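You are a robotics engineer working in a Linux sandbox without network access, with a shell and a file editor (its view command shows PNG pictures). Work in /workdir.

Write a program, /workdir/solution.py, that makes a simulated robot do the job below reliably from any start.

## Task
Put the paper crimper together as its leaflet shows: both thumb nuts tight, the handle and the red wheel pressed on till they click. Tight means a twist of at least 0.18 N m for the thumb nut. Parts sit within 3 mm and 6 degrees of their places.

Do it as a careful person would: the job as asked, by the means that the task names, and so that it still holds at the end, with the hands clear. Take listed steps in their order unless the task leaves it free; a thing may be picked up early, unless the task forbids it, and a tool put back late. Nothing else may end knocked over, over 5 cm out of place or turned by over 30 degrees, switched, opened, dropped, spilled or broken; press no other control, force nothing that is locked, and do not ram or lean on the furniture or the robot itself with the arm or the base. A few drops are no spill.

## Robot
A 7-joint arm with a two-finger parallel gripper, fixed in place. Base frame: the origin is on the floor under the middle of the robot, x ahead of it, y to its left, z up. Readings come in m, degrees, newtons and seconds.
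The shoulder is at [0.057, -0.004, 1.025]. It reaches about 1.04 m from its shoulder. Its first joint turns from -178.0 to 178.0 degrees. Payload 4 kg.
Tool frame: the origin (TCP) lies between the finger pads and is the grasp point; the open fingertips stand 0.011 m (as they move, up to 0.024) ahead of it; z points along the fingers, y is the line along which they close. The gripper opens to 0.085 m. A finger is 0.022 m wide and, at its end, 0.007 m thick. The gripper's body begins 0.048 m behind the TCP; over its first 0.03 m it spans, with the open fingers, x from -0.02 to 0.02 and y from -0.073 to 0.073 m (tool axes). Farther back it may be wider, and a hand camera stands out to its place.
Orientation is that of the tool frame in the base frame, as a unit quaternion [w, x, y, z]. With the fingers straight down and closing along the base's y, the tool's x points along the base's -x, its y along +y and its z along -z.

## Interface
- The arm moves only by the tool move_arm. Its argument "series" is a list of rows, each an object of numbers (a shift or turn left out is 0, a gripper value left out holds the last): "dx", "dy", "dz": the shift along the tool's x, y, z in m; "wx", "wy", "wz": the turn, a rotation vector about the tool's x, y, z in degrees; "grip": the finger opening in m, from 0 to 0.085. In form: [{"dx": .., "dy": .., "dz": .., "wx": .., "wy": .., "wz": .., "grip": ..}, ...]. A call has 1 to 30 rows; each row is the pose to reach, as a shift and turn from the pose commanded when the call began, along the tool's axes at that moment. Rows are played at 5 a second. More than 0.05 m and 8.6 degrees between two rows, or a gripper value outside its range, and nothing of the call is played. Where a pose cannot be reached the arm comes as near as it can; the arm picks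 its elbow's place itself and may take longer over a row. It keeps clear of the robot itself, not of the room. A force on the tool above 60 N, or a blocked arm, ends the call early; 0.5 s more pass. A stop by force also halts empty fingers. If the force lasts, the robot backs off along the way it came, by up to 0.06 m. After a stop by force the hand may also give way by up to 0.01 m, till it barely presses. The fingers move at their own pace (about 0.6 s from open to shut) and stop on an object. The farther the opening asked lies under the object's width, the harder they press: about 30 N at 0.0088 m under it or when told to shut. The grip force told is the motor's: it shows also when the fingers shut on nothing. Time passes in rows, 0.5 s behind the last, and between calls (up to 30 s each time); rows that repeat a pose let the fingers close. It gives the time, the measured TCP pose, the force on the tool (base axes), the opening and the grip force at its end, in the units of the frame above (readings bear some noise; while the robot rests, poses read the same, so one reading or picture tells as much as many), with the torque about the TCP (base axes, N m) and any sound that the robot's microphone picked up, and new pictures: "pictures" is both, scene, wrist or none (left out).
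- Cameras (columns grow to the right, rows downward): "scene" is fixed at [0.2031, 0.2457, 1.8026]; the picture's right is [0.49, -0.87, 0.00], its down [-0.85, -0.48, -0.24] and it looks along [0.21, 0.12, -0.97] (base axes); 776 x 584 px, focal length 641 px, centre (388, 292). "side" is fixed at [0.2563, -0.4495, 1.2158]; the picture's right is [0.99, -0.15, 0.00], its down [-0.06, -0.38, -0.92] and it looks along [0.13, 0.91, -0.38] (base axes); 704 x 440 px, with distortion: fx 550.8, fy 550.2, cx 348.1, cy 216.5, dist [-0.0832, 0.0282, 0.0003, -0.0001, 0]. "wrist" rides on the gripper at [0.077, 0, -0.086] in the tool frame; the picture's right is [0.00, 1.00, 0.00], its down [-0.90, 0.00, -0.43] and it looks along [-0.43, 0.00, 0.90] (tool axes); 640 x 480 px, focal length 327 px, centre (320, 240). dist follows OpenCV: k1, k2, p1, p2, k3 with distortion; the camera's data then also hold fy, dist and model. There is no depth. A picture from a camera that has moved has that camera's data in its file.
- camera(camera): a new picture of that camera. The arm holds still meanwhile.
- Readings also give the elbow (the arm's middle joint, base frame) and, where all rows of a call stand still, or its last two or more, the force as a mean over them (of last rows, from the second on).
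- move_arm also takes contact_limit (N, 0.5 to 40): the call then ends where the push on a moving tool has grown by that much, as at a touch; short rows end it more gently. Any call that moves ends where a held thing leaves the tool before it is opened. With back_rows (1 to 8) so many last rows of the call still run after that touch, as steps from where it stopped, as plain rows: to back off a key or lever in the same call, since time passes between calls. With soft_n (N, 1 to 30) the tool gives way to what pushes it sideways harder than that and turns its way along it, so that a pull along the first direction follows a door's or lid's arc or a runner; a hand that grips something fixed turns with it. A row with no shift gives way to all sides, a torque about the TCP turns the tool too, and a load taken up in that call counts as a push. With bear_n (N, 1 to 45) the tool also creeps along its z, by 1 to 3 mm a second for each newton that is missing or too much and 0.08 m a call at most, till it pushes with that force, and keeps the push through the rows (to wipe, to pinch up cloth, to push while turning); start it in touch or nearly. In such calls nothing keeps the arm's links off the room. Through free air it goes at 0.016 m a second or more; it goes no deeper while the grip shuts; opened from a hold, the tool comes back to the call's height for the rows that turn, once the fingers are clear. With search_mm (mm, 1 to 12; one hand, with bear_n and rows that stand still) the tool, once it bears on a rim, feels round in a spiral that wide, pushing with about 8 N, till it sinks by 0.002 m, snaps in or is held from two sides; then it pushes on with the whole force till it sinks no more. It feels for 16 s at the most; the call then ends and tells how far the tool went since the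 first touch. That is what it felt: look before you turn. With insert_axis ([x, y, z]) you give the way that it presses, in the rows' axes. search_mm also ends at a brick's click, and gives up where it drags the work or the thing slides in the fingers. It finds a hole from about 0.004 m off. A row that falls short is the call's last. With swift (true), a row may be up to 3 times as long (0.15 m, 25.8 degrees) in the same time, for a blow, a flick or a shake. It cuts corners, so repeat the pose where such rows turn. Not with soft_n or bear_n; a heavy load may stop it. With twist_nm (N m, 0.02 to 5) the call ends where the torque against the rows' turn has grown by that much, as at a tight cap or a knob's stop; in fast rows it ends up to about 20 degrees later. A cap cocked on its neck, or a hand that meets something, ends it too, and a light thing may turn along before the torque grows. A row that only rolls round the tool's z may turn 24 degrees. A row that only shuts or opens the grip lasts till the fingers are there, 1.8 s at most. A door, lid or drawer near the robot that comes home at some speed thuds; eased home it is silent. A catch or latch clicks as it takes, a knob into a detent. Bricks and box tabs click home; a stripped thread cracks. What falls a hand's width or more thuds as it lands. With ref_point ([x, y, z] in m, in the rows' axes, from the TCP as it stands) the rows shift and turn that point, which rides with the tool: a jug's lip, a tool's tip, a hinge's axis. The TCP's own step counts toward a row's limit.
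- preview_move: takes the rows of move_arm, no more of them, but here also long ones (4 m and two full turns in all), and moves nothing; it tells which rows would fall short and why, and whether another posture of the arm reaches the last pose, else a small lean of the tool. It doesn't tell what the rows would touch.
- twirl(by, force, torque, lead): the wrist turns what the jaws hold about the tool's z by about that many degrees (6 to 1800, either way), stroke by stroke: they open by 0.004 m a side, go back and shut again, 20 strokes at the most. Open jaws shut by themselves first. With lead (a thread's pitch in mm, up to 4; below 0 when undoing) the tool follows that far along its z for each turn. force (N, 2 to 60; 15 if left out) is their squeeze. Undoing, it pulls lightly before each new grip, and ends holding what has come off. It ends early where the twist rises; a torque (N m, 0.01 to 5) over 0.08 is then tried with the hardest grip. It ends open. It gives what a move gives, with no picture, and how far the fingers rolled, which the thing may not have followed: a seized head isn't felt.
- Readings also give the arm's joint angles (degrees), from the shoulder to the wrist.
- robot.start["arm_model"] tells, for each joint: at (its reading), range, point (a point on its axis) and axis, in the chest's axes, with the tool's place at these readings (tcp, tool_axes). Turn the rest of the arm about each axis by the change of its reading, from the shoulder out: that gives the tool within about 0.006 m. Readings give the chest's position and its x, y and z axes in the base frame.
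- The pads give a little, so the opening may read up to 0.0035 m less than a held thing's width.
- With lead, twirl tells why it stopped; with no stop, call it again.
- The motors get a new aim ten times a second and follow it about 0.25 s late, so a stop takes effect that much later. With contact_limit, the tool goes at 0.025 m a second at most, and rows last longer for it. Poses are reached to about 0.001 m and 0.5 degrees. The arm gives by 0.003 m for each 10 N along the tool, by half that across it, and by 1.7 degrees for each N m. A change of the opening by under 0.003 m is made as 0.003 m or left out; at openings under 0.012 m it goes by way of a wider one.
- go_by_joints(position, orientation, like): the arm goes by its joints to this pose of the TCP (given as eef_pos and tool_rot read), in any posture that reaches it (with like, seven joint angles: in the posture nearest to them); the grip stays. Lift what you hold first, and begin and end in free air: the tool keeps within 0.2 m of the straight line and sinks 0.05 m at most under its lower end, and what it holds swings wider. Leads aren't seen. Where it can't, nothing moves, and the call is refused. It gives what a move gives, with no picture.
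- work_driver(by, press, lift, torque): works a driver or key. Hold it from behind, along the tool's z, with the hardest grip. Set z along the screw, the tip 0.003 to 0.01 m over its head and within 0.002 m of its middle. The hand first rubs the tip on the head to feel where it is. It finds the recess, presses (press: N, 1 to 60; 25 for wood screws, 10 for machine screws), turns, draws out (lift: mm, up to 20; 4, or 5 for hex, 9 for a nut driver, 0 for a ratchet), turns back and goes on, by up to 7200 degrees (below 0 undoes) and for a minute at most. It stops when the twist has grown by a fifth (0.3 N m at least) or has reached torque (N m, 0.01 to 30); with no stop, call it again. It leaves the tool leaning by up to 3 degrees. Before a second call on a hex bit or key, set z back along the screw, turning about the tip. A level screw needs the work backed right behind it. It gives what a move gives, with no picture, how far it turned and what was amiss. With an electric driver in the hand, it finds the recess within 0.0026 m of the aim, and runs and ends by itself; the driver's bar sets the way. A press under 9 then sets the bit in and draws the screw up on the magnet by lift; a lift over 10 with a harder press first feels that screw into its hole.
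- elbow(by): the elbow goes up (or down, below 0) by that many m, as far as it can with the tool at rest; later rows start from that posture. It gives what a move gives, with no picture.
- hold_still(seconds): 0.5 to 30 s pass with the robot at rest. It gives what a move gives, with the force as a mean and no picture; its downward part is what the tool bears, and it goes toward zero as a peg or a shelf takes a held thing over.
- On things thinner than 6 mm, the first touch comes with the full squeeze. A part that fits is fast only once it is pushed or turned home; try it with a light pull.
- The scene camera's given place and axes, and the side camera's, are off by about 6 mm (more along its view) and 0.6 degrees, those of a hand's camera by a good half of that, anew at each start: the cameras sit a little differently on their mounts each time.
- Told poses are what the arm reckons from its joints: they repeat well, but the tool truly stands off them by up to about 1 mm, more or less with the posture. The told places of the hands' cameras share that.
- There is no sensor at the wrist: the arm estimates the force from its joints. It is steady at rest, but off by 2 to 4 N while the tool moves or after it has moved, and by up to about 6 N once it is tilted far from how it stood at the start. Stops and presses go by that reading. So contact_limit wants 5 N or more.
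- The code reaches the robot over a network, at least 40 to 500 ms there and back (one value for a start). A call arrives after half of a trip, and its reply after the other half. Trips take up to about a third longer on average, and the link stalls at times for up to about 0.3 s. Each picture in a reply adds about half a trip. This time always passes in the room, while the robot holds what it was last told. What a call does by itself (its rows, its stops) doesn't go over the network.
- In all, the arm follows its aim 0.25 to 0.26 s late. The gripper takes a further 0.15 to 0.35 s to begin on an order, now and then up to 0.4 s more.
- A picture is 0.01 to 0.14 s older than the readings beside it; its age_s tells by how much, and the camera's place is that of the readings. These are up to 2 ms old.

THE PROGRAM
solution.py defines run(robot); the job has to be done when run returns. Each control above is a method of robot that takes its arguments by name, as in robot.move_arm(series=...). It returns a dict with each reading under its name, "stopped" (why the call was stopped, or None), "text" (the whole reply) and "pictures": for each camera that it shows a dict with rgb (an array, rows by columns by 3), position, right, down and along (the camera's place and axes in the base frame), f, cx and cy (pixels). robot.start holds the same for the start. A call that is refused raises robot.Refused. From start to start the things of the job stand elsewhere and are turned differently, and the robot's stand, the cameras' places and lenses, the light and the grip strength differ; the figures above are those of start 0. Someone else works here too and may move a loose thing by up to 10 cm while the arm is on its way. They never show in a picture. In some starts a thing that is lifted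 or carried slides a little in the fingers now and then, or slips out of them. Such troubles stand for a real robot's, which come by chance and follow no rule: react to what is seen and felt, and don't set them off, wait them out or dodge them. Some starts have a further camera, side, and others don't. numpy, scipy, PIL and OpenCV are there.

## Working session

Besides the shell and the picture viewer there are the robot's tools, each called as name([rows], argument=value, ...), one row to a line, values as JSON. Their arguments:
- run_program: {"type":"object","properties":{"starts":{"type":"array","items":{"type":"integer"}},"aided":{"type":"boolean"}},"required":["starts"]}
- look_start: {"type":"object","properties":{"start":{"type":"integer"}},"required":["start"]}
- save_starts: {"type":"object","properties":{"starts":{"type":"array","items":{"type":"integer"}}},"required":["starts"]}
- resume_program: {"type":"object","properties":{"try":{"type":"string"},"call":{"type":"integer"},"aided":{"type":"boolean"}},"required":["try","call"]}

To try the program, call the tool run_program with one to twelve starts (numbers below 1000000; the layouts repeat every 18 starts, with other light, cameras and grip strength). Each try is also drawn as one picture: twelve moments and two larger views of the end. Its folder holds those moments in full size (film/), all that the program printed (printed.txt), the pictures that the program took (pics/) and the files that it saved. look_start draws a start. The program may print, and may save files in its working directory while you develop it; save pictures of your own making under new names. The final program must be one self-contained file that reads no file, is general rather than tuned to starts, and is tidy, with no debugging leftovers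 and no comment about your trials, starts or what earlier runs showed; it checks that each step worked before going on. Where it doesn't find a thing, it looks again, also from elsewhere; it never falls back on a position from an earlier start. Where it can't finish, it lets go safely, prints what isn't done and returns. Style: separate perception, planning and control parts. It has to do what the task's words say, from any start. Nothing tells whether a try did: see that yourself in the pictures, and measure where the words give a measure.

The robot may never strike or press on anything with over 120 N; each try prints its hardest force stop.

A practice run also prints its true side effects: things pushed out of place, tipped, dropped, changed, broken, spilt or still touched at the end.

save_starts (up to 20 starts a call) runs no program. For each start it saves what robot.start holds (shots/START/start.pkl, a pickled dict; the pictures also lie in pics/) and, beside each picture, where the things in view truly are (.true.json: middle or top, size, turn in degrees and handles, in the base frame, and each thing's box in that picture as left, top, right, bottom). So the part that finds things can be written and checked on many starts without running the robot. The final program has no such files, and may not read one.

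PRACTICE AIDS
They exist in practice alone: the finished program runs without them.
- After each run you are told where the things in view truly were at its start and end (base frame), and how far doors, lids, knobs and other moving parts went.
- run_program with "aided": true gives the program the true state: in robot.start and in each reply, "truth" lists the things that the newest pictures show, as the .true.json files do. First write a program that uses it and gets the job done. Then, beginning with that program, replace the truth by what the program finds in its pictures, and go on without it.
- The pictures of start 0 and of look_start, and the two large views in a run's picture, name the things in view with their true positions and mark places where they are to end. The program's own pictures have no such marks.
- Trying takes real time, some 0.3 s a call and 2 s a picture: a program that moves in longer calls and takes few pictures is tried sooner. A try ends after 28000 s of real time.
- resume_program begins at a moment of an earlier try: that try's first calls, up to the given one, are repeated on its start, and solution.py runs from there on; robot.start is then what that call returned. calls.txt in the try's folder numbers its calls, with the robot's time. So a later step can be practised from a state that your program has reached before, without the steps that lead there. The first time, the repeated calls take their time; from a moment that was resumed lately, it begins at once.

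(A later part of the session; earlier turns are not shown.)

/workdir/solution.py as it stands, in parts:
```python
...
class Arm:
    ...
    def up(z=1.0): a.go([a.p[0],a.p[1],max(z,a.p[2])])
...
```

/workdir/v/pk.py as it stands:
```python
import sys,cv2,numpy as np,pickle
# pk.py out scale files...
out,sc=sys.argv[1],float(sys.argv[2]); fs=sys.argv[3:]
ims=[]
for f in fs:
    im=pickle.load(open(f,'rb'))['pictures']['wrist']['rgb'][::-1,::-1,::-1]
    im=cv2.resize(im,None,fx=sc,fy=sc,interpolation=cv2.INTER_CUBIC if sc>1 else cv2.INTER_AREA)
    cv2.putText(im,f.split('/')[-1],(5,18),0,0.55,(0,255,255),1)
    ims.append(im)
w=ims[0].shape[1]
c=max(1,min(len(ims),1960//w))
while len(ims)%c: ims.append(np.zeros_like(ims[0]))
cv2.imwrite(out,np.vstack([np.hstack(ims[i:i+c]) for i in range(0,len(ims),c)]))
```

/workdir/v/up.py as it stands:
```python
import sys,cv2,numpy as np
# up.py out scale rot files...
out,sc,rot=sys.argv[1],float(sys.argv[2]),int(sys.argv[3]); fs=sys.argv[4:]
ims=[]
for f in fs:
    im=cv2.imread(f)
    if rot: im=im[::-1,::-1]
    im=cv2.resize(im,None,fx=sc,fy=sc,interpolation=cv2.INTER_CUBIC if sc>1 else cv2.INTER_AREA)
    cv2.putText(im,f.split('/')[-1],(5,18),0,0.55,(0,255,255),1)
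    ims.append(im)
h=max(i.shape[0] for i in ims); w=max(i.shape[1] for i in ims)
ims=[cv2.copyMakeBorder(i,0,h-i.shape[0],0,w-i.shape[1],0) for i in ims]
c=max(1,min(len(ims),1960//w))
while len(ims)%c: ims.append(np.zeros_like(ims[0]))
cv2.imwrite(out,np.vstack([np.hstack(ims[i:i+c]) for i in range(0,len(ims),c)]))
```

View /workdir/v/a.png

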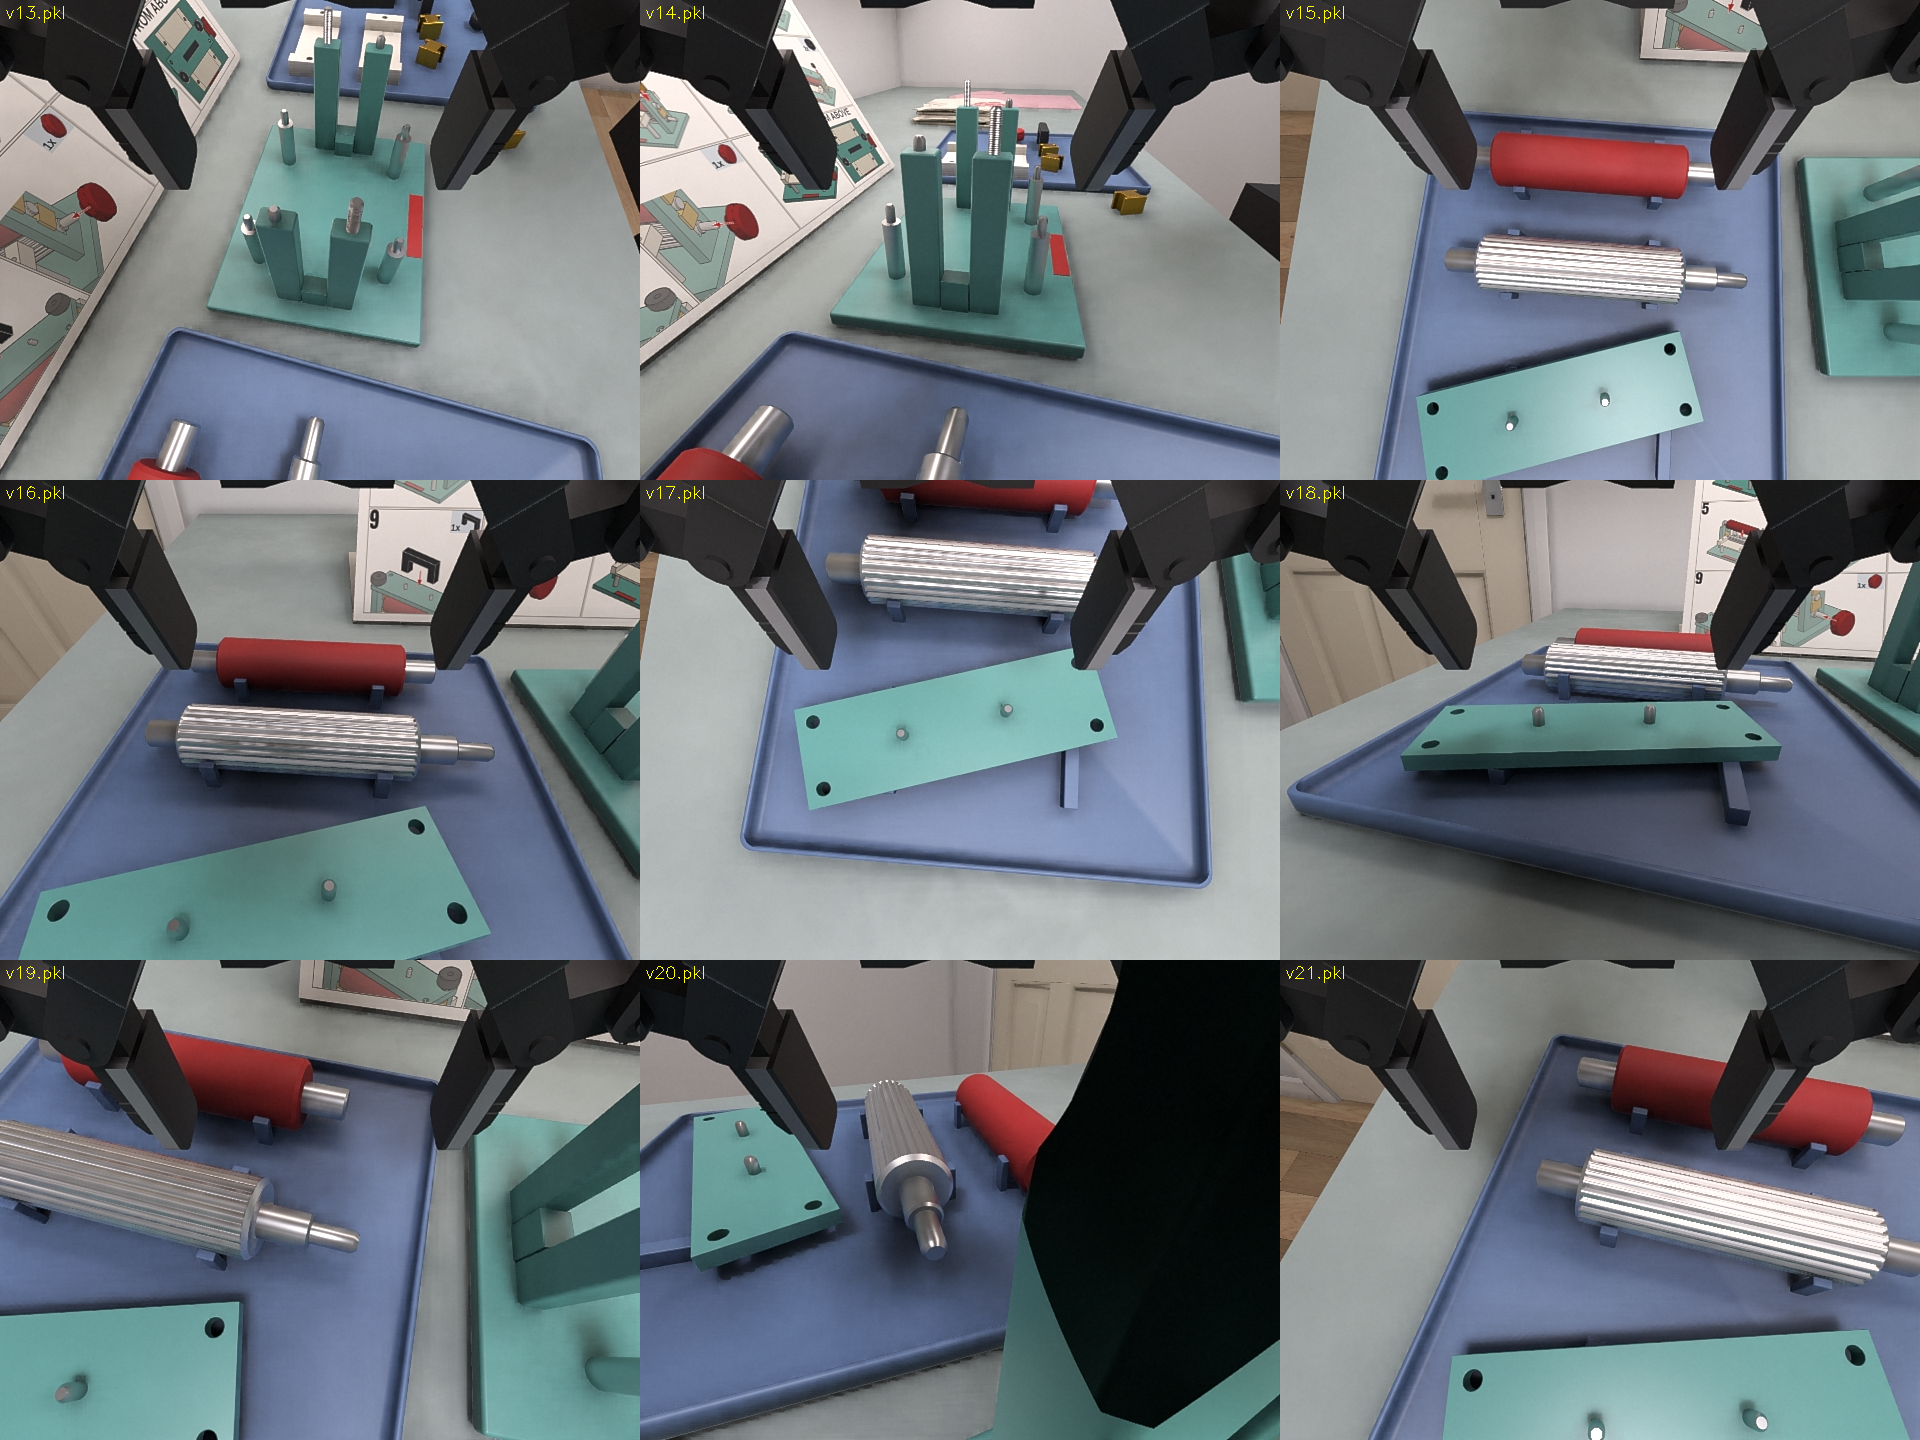

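View /workdir/v/b.png

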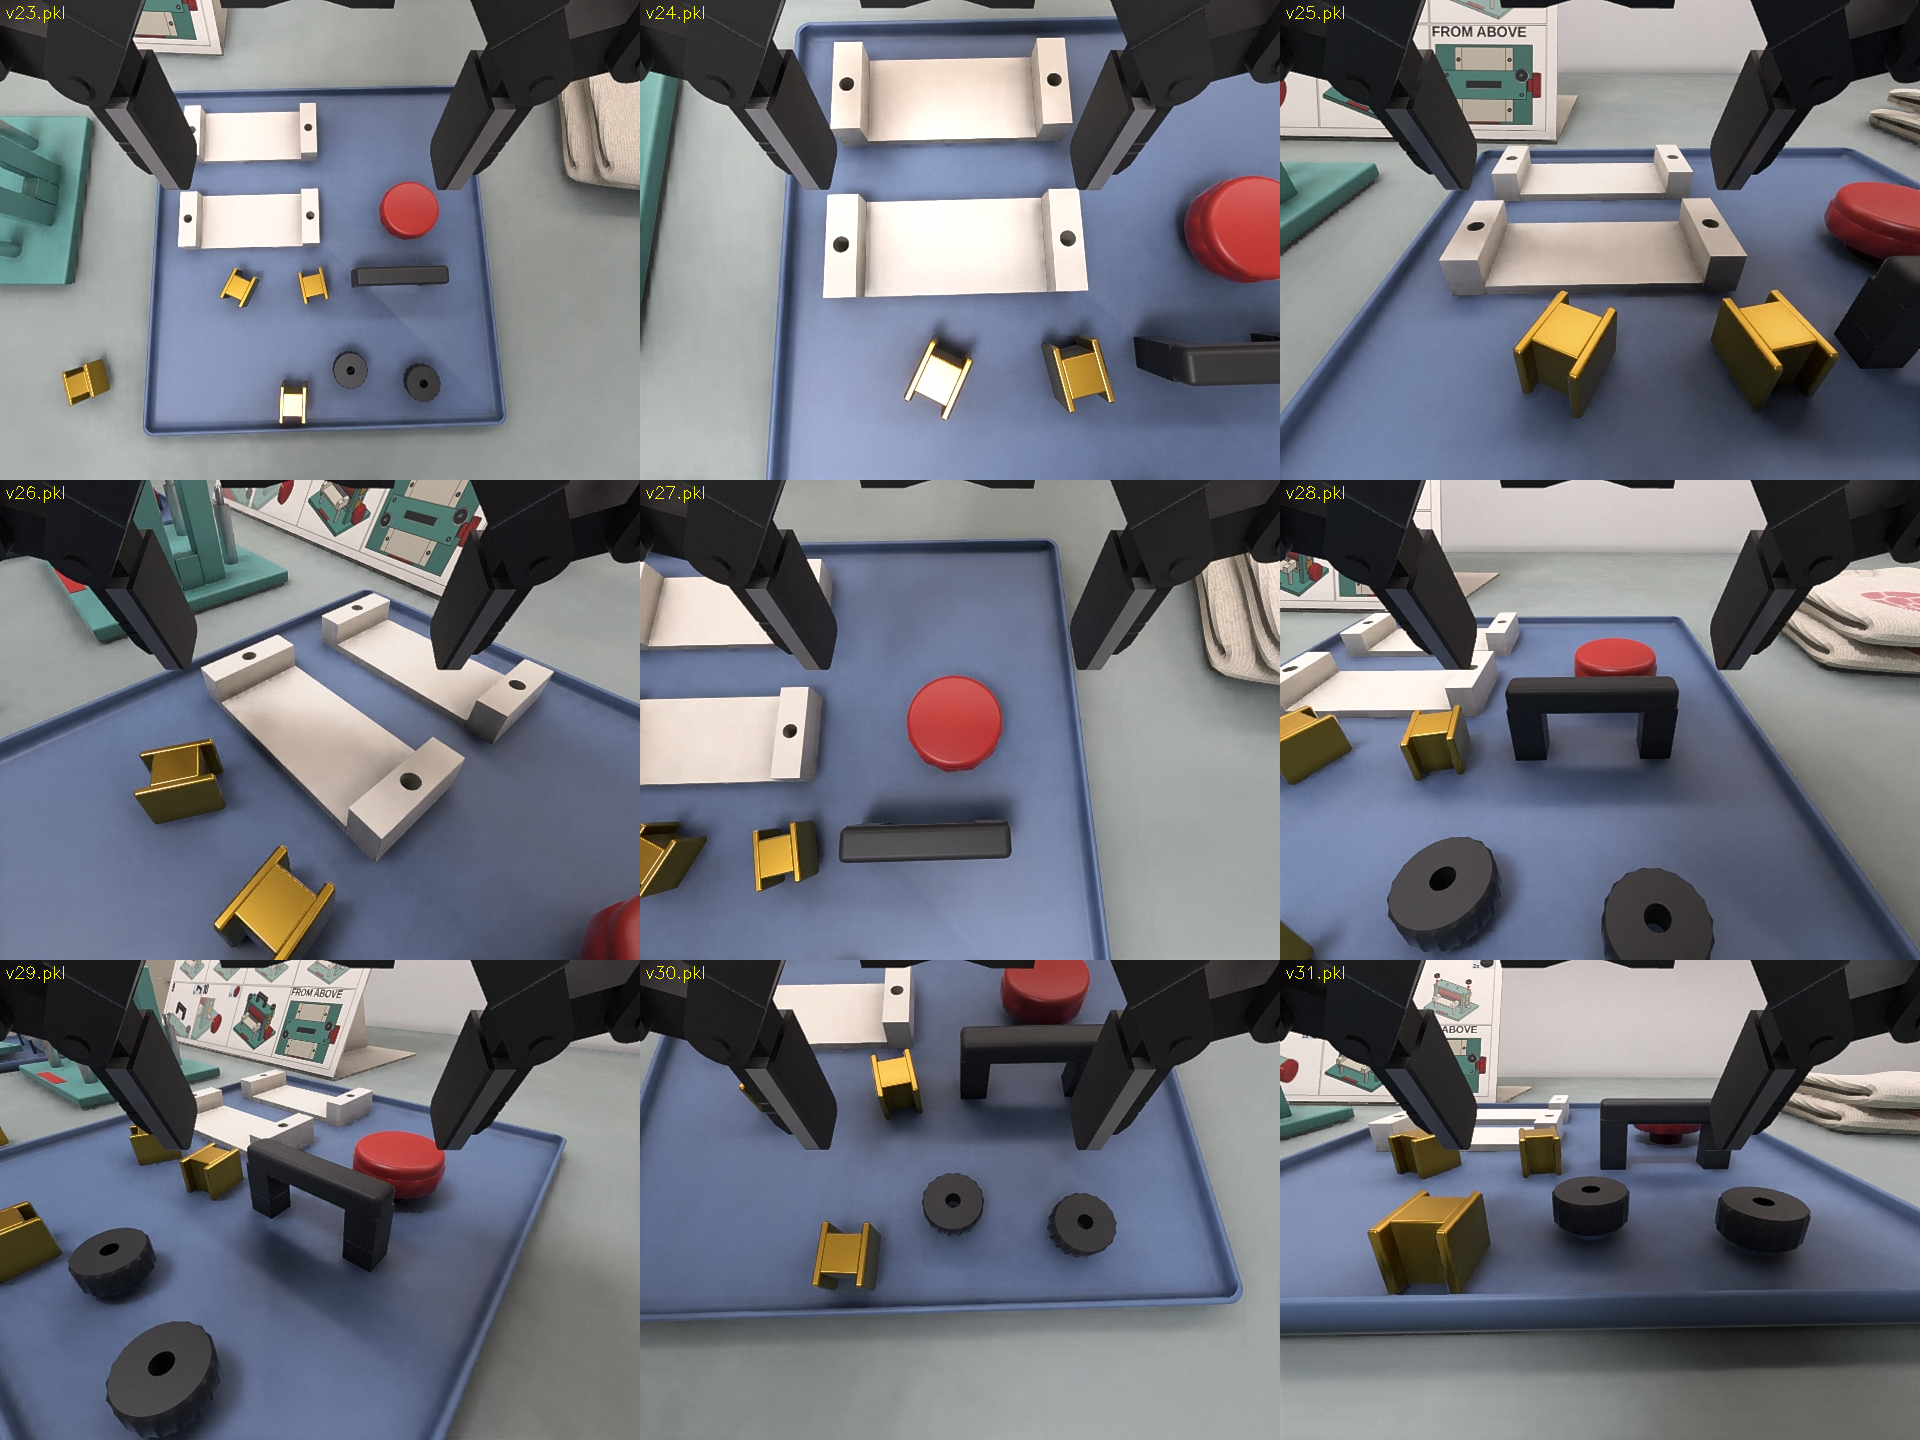

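View /workdir/v/c.png

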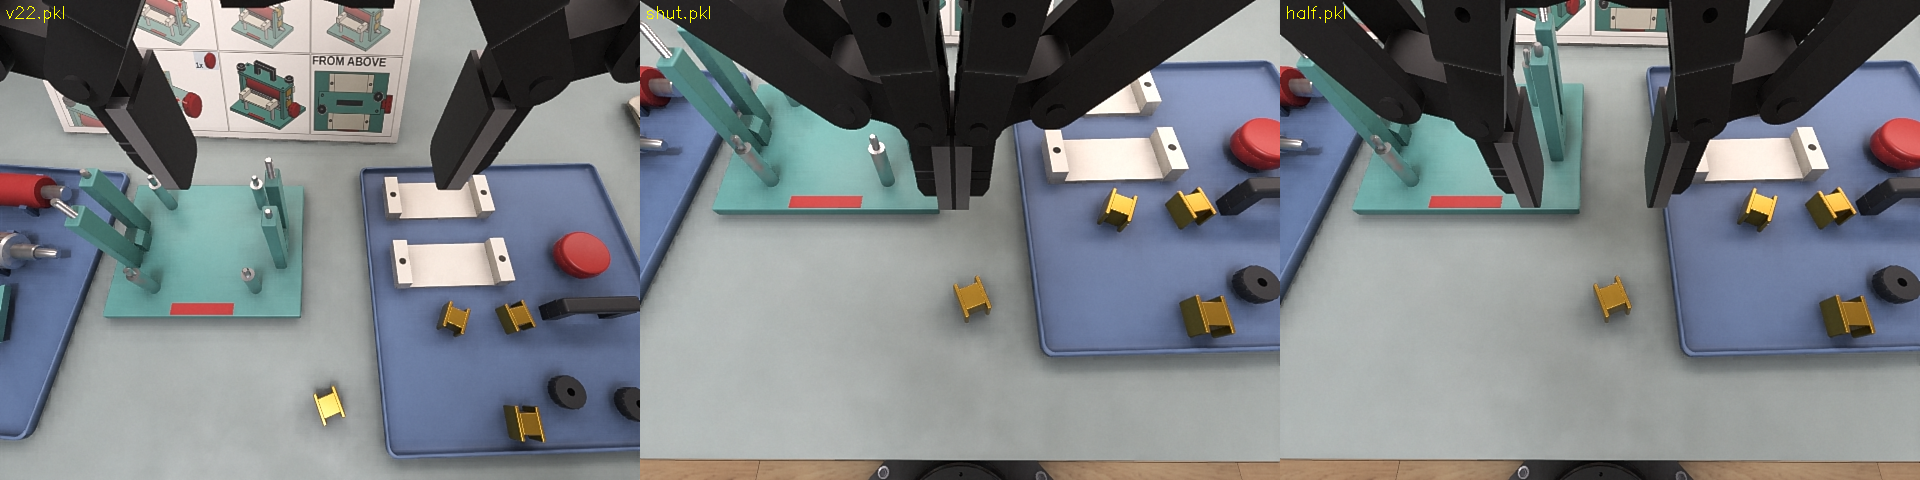

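```bash
cd /workdir
cat > /tmp/a.py <<'E'
import pickle, numpy as np,glob
from scipy.spatial.transform import Rotation as Rot
np.set_printoptions(precision=4,suppress=True,linewidth=200)
def quat_R(q): return Rot.from_quat([q[1],q[2],q[3],q[0]]).as_matrix()
for f in [f'shots/{i}/start.pkl' for i in range(8)]+sorted(glob.glob('runs/004_start5/v0*.pkl')):
    s=pickle.load(open(f,'rb')); w=s['pictures']['wrist']
    if 'eef_pos' not in s: print(s.keys()); continue
    R=quat_R(s['tool_rot']); p=np.array(s['eef_pos'])
    print(f,R.T@(w['position']-p),R.T@w['right'],R.T@w['along'],w['f'],w['cx'],w['cy'],w.get('dist'),w['age_s'])
print(s.keys()); print(s['truth'])
E
python3 /tmp/a.py
```

```text
shots/0/start.pkl [ 0.0774  0.0005 -0.0861] [-0.0013  1.     -0.0002] [-0.4306 -0.0004  0.9026] 327.2 320.0 240.0 None 0.05
shots/1/start.pkl [ 0.0773  0.0009 -0.086 ] [-0.0011  1.     -0.0008] [-0.4306  0.0002  0.9025] 327.2 320.0 240.0 None 0.053
shots/2/start.pkl [ 0.0776 -0.0006 -0.0861] [0.0001 1.     0.0001] [-0.4312  0.      0.9023] 327.2 320.0 240.0 None 0.037
shots/3/start.pkl [ 0.0776 -0.0002 -0.0861] [ 0.0006  1.     -0.0015] [-0.431   0.0016  0.9024] 327.2 320.0 240.0 None 0.05
shots/4/start.pkl [ 0.076   0.0002 -0.0863] [0.0003 1.     0.0007] [-0.4299 -0.0005  0.9029] 327.2 320.0 240.0 None 0.029
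shots/5/start.pkl [ 0.077   0.0008 -0.0861] [0.0005 1.     0.    ] [-0.4308  0.0002  0.9024] 327.2 320.0 240.0 None 0.12
shots/6/start.pkl [ 0.0778  0.0002 -0.086 ] [0.0002 1.     0.0005] [-0.4308 -0.0004  0.9024] 327.2 320.0 240.0 None 0.035
shots/7/start.pkl [ 0.0776 -0.0004 -0.0858] [ 0.0011  1.     -0.0011] [-0.4306  0.0014  0.9025] 327.2 320.0 240.0 None 0.016
dict_keys(['stopped', 'text', 'taken', 'truth', 'pictures'])
dict_keys(['stopped', 'text', 'taken', 'truth', 'pictures'])
dict_keys(['stopped', 'text', 'taken', 'truth', 'pictures'])
dict_keys(['stopped', 'text', 'taken', 'truth', 'pictures'])
dict_keys(['stopped', 'text', 'taken', 'truth', 'pictures'])
dict_keys(['stopped', 'text', 'taken', 'truth', 'pictures'])
dict_keys(['stopped', 'text', 'taken', 'truth', 'pictures'])
dict_keys(['stopped', 'text', 'taken', 'truth', 'pictures'])
dict_keys(['stopped', 'text', 'taken', 'truth', 'pictures'])
dict_keys(['stopped', 'text', 'taken', 'truth', 'pictures'])
dict_keys(['stopped', 'text', 'taken', 'truth', 'pictures'])
[{'name': 'fluted roller', 'centre': [0.482, 0.353, 0.762], 'size': [0.035, 0.035, 0.19], 'yaw': -165.0, 'tilt': 90, 'foot_top_z': [0.744, 0.779]}, {'name': 'rubber roller', 'centre': [0.553, 0.358, 0.762], 'size': [0.035, 0.035, 0.17], 'yaw': -159.0, 'tilt': 90, 'foot_top_z': [0.744, 0.779]}, {'name': 'bridge plate', 'centre': [0.399, 0.376, 0.76], 'size': [0.166, 0.054, 0.017], 'yaw': -77.0, 'tilt': 0, 'foot_top_z': [0.752, 0.769]}, {'name': 'feed table', 'centre': [0.548, -0.133, 0.753], 'size': [0.114, 0.046, 0.018], 'yaw': -88.0, 'tilt': 0, 'foot_top_z': [0.744, 0.762]}, {'name': 'bearing block', 'centre': [0.34, -0.011, 0.75], 'size': [0.02, 0.026, 0.02], 'yaw': -69.0, 'tilt': 0, 'foot_top_z': [0.74, 0.76]}, {'name': 'bearing block', 'centre': [0.412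, -0.129, 0.754], 'size': [0.02, 0.026, 0.02], 'yaw': -115.0, 'tilt': 0, 'foot_top_z': [0.744, 0.764]}, {'name': 'feed table', 'centre': [0.47, -0.135, 0.753], 'size': [0.114, 0.046, 0.018], 'yaw': -88.0, 'tilt': 0, 'foot_top_z': [0.744, 0.762]}, {'name': 'bearing block', 'centre': [0.414, -0.188, 0.754], 'size': [0.02, 0.026, 0.02], 'yaw': -77.0, 'tilt': 0, 'foot_top_z': [0.744, 0.764]}, {'name': 'bearing block', 'centre': [0.327, -0.173, 0.754], 'size': [0.02, 0.026, 0.02], 'yaw': 89.0, 'tilt': 0, 'foot_top_z': [0.744, 0.764]}, {'name': 'thumb nut', 'centre': [0.35, -0.217, 0.752], 'size': [0.027, 0.027, 0.016], 'yaw': -88.0, 'tilt': 0, 'foot_top_z': [0.744, 0.76]}, {'name': 'thumb nut', 'centre': [0.34, -0.272, 0.752], 'size': [0.027, 0.027, 0.016], 'yaw': -170.0, 'tilt': 0, 'foot_top_z': [0.744, 0.76]}, {'name': 'carrying handle', 'centre': [0.421, -0.255, 0.762], 'size': [0.07, 0.014, 0.036], 'yaw': -88.0, 'tilt': 0, 'foot_top_z': [0.744, 0.78]}, {'name': 'turning wheel', 'centre': [0.475, -0.266, 0.757], 'size': [0.048, 0.048, 0.026], 'yaw': -54.0, 'tilt': 0, 'foot_top_z': [0.744, 0.77]}, {'name': 'crimper frame', 'centre': [0.49, 0.11, 0.804], 'size': [0.19, 0.15, 0.128], 'yaw': -90.0, 'tilt': 0, 'foot_top_z': [0.74, 0.868]}, {'name': 'crimper leaflet', 'centre': [0.737, 0.107, 0.873], 'size': [0.42, 0.193, 0.265], 'yaw': -92.0, 'tilt': 0, 'foot_top_z': [0.74, 1.005]}, {'name': 'fittings tray', 'centre': [0.449, -0.194, 0.746], 'size': [0.28, 0.29, 0.012], 'yaw': -88.0, 'tilt': 0, 'foot_top_z': [0.74, 0.752]}]
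```

```bash
cd /workdir; cat > /tmp/a.py <<'E'
import pickle, numpy as np,glob,re
from scipy.spatial.transform import Rotation as Rot
np.set_printoptions(precision=4,suppress=True,linewidth=200)
a=np.radians(25.5)
M=np.array([[0,1,0],[-np.cos(a),0,-np.sin(a)],[-np.sin(a),0,np.cos(a)]]).T
m=pickle.load(open('shots/5/start.pkl','rb'))['arm_model']
def fk(q):
    P=np.array(m['point']);A=np.array(m['axis']);at=np.array(m['at']);tcp=np.array(m['tcp']);T=np.array(m['tool_axes']).T
    for j in range(6,-1,-1):
        R=Rot.from_rotvec(A[j]*np.radians(q[j]-at[j])).as_matrix()
        tcp=P[j]+R@(tcp-P[j]);T=R@T
    return tcp+[0,0,1.0248],T
for l in open('runs/004_start5/printed.txt'):
    g=re.match(r'(v\d\d) \[(.*?)\] (\[.*?\]) (\[.*?\])',l)
    if not g: continue
    cmd=np.array(g[2].split(),float); p=np.array(eval(g[3])); q=eval(g[4])
    w=pickle.load(open(f'runs/004_start5/{g[1]}.pkl','rb'))['pictures']['wrist']
    Rc=np.array([w['right'],w['down'],w['along']]).T; R=Rc@M.T
    pf,Rf=fk(q)
    print(g[1],R.T@(w['position']-p),'eef-cmd',(p-cmd)*1e3,'cam-cmd',(w['position']-R@[0.0772,0,-0.0861]-cmd)*1e3,'fk-cmd',(pf-cmd)*1e3)
E
python3 /tmp/a.py
```

```text
v00 [ 0.0773  0.0005 -0.0863] eef-cmd [ 0.6  0.1 -0.6] cam-cmd [ 0.573   0.6146 -0.3549] fk-cmd [ 0.4636  0.2877 -0.6099]
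v01 [ 0.077   0.0008 -0.0862] eef-cmd [-0.6  0.  -0.1] cam-cmd [-0.4164  0.8354  0.0364] fk-cmd [-0.0358 -0.0855  0.0575]
v02 [ 0.0773  0.0008 -0.0866] eef-cmd [ 0.3 -0.2 -0.2] cam-cmd [-0.1187  0.6335  0.1457] fk-cmd [ 0.0918 -0.6412 -0.5279]
v03 [ 0.0774  0.0006 -0.0866] eef-cmd [0. 0. 0.] cam-cmd [-0.403   0.6413  0.2744] fk-cmd [ 0.0406 -0.5906  0.1154]
v04 [ 0.0775  0.0008 -0.0857] eef-cmd [0.5 0.  0.1] cam-cmd [ 0.142  0.786 -0.171] fk-cmd [0.7448 0.4894 0.447 ]
v05 [ 0.0765  0.0009 -0.0863] eef-cmd [ 0.2 -0.4 -0.1] cam-cmd [-0.0487  0.6889  0.2052] fk-cmd [ 0.5431 -0.181   0.0383]
v06 [ 0.0762  0.0003 -0.086 ] eef-cmd [-0.5 -0.1  0.2] cam-cmd [-0.8565  0.8839  0.1589] fk-cmd [-0.1375 -0.6617  0.15  ]
v07 [ 0.0761  0.0006 -0.0856] eef-cmd [-0.1 -0.7  0.9] cam-cmd [-0.683   0.5017  1.0606] fk-cmd [-0.7299 -0.7953  0.7471]
v08 [ 0.0764  0.0005 -0.086 ] eef-cmd [ 0.2 -0.3  0.3] cam-cmd [-0.1472  0.3851  0.8169] fk-cmd [ 0.5106 -0.4157  0.2715]
v09 [ 0.0775  0.0004 -0.0862] eef-cmd [ 0.2 -0.2  0. ] cam-cmd [-0.0698  0.1956  0.1036] fk-cmd [ 0.083  -0.0707  0.2028]
v10 [ 0.0777  0.0001 -0.0862] eef-cmd [-0.1 -0.5  0.2] cam-cmd [-0.1504 -0.0202  0.109 ] fk-cmd [-0.0212 -0.3927  0.4391]
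v11 [ 0.0773  0.0009 -0.0859] eef-cmd [ 0.2 -0.5 -1. ] cam-cmd [ 0.0343  0.375  -1.118 ] fk-cmd [ 0.5911 -1.0222 -0.9439]
v12 [ 0.0775  0.0002 -0.0858] eef-cmd [-0.2 -0.4  0.1] cam-cmd [-0.2398 -0.1308 -0.2447] fk-cmd [ 0.4574 -0.503   0.5059]
v13 [ 0.0777 -0.0005 -0.0863] eef-cmd [ 0.   0.4 -0.3] cam-cmd [-0.5925  0.8352 -0.1235] fk-cmd [0.3508 0.3828 0.3669]
v14 [ 0.0774 -0.0006 -0.0865] eef-cmd [-0.3 -0.5 -0.7] cam-cmd [-0.9331 -0.2266 -0.4384] fk-cmd [-0.4976 -0.47   -0.5456]
v15 [ 0.0776  0.0007 -0.086 ] eef-cmd [-0.3 -0.6 -1.3] cam-cmd [-0.6903  0.102  -1.2856] fk-cmd [-0.3625 -0.6237 -1.0761]
v16 [ 0.0773  0.0008 -0.0862] eef-cmd [-0.8 -0.5 -0.4] cam-cmd [-0.908   0.2602 -0.3773] fk-cmd [-0.7841 -1.3481 -0.9358]
v17 [ 0.0773  0.0006 -0.0858] eef-cmd [-0.6 -0.1 -0.5] cam-cmd [-0.7967  0.4418 -0.7341] fk-cmd [-0.3801 -0.3788 -0.6132]
v18 [ 0.077   0.0006 -0.0862] eef-cmd [-0.9 -0.2 -0.4] cam-cmd [-0.9428  0.4554 -0.1596] fk-cmd [-0.4054 -0.1089 -0.101 ]
v19 [ 0.0771  0.0009 -0.0863] eef-cmd [-0.2 -0.4 -0.9] cam-cmd [-0.2809  0.5118 -0.729 ] fk-cmd [-0.2167  0.1294 -0.7015]
v20 [ 0.0764  0.0008 -0.0857] eef-cmd [-0.4 -0.7 -0.4] cam-cmd [-0.7867  0.4643 -0.3694] fk-cmd [-0.6769 -0.1162  0.1527]
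v21 [ 0.0768  0.0009 -0.0862] eef-cmd [-1.5 -0.6 -1.2] cam-cmd [-1.31    0.3957 -1.155 ] fk-cmd [-1.3819 -0.4349 -0.9069]
v22 [ 0.0773  0.0009 -0.0862] eef-cmd [0.2 0.2 0.1] cam-cmd [0.0658 1.0808 0.2346] fk-cmd [0.0726 0.2442 0.0592]
v23 [ 0.0773  0.0007 -0.0859] eef-cmd [0.4 0.1 0.6] cam-cmd [0.2309 0.8085 0.4257] fk-cmd [0.0212 0.0696 0.8617]
v24 [ 0.0773  0.0008 -0.086 ] eef-cmd [-0.2  0.1  0.1] cam-cmd [-0.3136  0.9399  0.042 ] fk-cmd [-0.476   0.5611 -0.1705]
v25 [ 0.0774  0.0009 -0.0863] eef-cmd [-0.2 -0.7  0.9] cam-cmd [-0.4453  0.2369  0.9681] fk-cmd [-0.2914  0.0381  1.1457]
v26 [ 0.0767  0.0009 -0.0861] eef-cmd [-0.2 -0.3  0.4] cam-cmd [-0.6069  0.6367  0.5644] fk-cmd [-0.5072  0.1685  0.5492]
v27 [ 0.0773  0.0003 -0.0862] eef-cmd [0.2 0.1 1.2] cam-cmd [0.1594 0.4056 1.2544] fk-cmd [0.6591 0.3658 1.0085]
v28 [ 0.0775  0.0007 -0.0867] eef-cmd [ 0.6 -0.7  0.7] cam-cmd [0.0894 0.0398 1.0802] fk-cmd [ 0.2946 -1.0011  0.82  ]
v29 [ 0.0765  0.001  -0.0861] eef-cmd [ 0.  -0.7  1. ] cam-cmd [-0.1616  0.42    1.3404] fk-cmd [ 0.5507 -0.8509  1.7056]
v30 [ 0.0772  0.0003 -0.0859] eef-cmd [0.2 0.  1.2] cam-cmd [0.1543 0.253  0.9746] fk-cmd [-0.2125  0.055   1.2315]
v31 [ 0.0774  0.0009 -0.0862] eef-cmd [ 0.1 -0.8  1.2] cam-cmd [-0.1447  0.0754  1.1009] fk-cmd [ 0.4316 -0.7776  1.3194]
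v32 [ 0.0772  0.0007 -0.0867] eef-cmd [0. 0. 0.] cam-cmd [-0.419   0.7499  0.4857] fk-cmd [ 0.0068 -0.4405  0.1974]
v33 [ 0.0776  0.0008 -0.0863] eef-cmd [0. 0. 0.] cam-cmd [-0.3987  0.8001 -0.0713] fk-cmd [ 0.0347 -0.3309 -0.2485]
v34 [ 0.0775  0.0009 -0.0864] eef-cmd [0. 0. 0.] cam-cmd [-0.4033  0.8956  0.0144] fk-cmd [ 0.0347 -0.2309 -0.1485]
```

```bash
cd /workdir; cat > v/tri.py <<'E'
import pickle,numpy as np,sys
np.set_printoptions(precision=1,suppress=True,linewidth=200)
from scipy.spatial.transform import Rotation as Rot
def ray(n,u,v,run='runs/004_start5'):
    w=pickle.load(open(f'{run}/v{n:02d}.pkl','rb'))['pictures']['wrist']
    u=639-u%640; v=479-v%480
    d=w['right']*(u+.5-320)/w['f']+w['down']*(v+.5-240)/w['f']+w['along']
    return w['position'],d/np.linalg.norm(d)
def tri(obs):
    A=np.zeros((3,3));b=np.zeros(3)
    for o in obs:
        p,d=ray(*o);M=np.eye(3)-np.outer(d,d);A+=M;b+=M@p
    return np.linalg.solve(A,b)
def onz(o,z):
    p,d=ray(*o);return p+d*(z-p[2])/d[2]
def loc(p,c,yaw): return Rot.from_euler('z',yaw,degrees=True).inv().apply(p-np.array(c))*1e3
if __name__=='__main__':
    F=lambda *o: loc(tri(o),[.49,.11,.74],-90)
    print('front right corner top',F((0,425,335),(2,1764,406),(5,1533,893),(6,211,1283),(8,1444,1320)))
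    print('front left corner top',F((0,207,335),(2,1425,406),(4,744,833)))
    print('post FR pin top',F((0,384,306),(2,1686,294),(4,923,803),(7,878,1174),(8,1504,1183)))
    print('post FR shoulder',F((2,1684,313),(7,880,1195),(8,1505,1203)))
    print('post BR pin top',F((0,381,179),(4,926,658),(7,1034,1174),(8,1661,1180)))
    print('dowel FR top',F((4,962,750),(6,276,1175),(7,918,1105),(5,1569,702)))
    print('stud BR top',F((4,963,670),(6,358,1155),(7,995,1072),(8,1629,1064),(5,1628,638)))
    print('upright FR outer-front top',F((6,257,1191),(7,900,1120),(8,1537,1109)))
    print('upright FR outer-slot top',F((6,298,1191),(7,938,1120),(8,1576,1109)))
    print('upright BR outer-slot top',F((6,333,1191),(7,974,1120),(8,1611,1109)))
    print('seat top outer',F((6,317,1249),(7,956,1245),(8,1594,1253)))
E
python3 v/tri.py
```

```text
front right corner top [ 93.3 -78.1   6.4]
front left corner top [-99.1 -78.3   8.4]
post FR pin top [ 46.8 -51.3  63.2]
post FR shoulder [ 48.6 -51.3  50. ]
post BR pin top [46.9 46.1 61.8]
dowel FR top [ 71.4 -21.2 110. ]
stud BR top [ 72.2  15.8 126.3]
upright FR outer-front top [ 79.6 -29.9 105.5]
upright FR outer-slot top [ 79.6 -11.3 105.5]
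upright BR outer-slot top [ 79.7   5.7 105.6]
seat top outer [79.4 -2.9 29.8]
```

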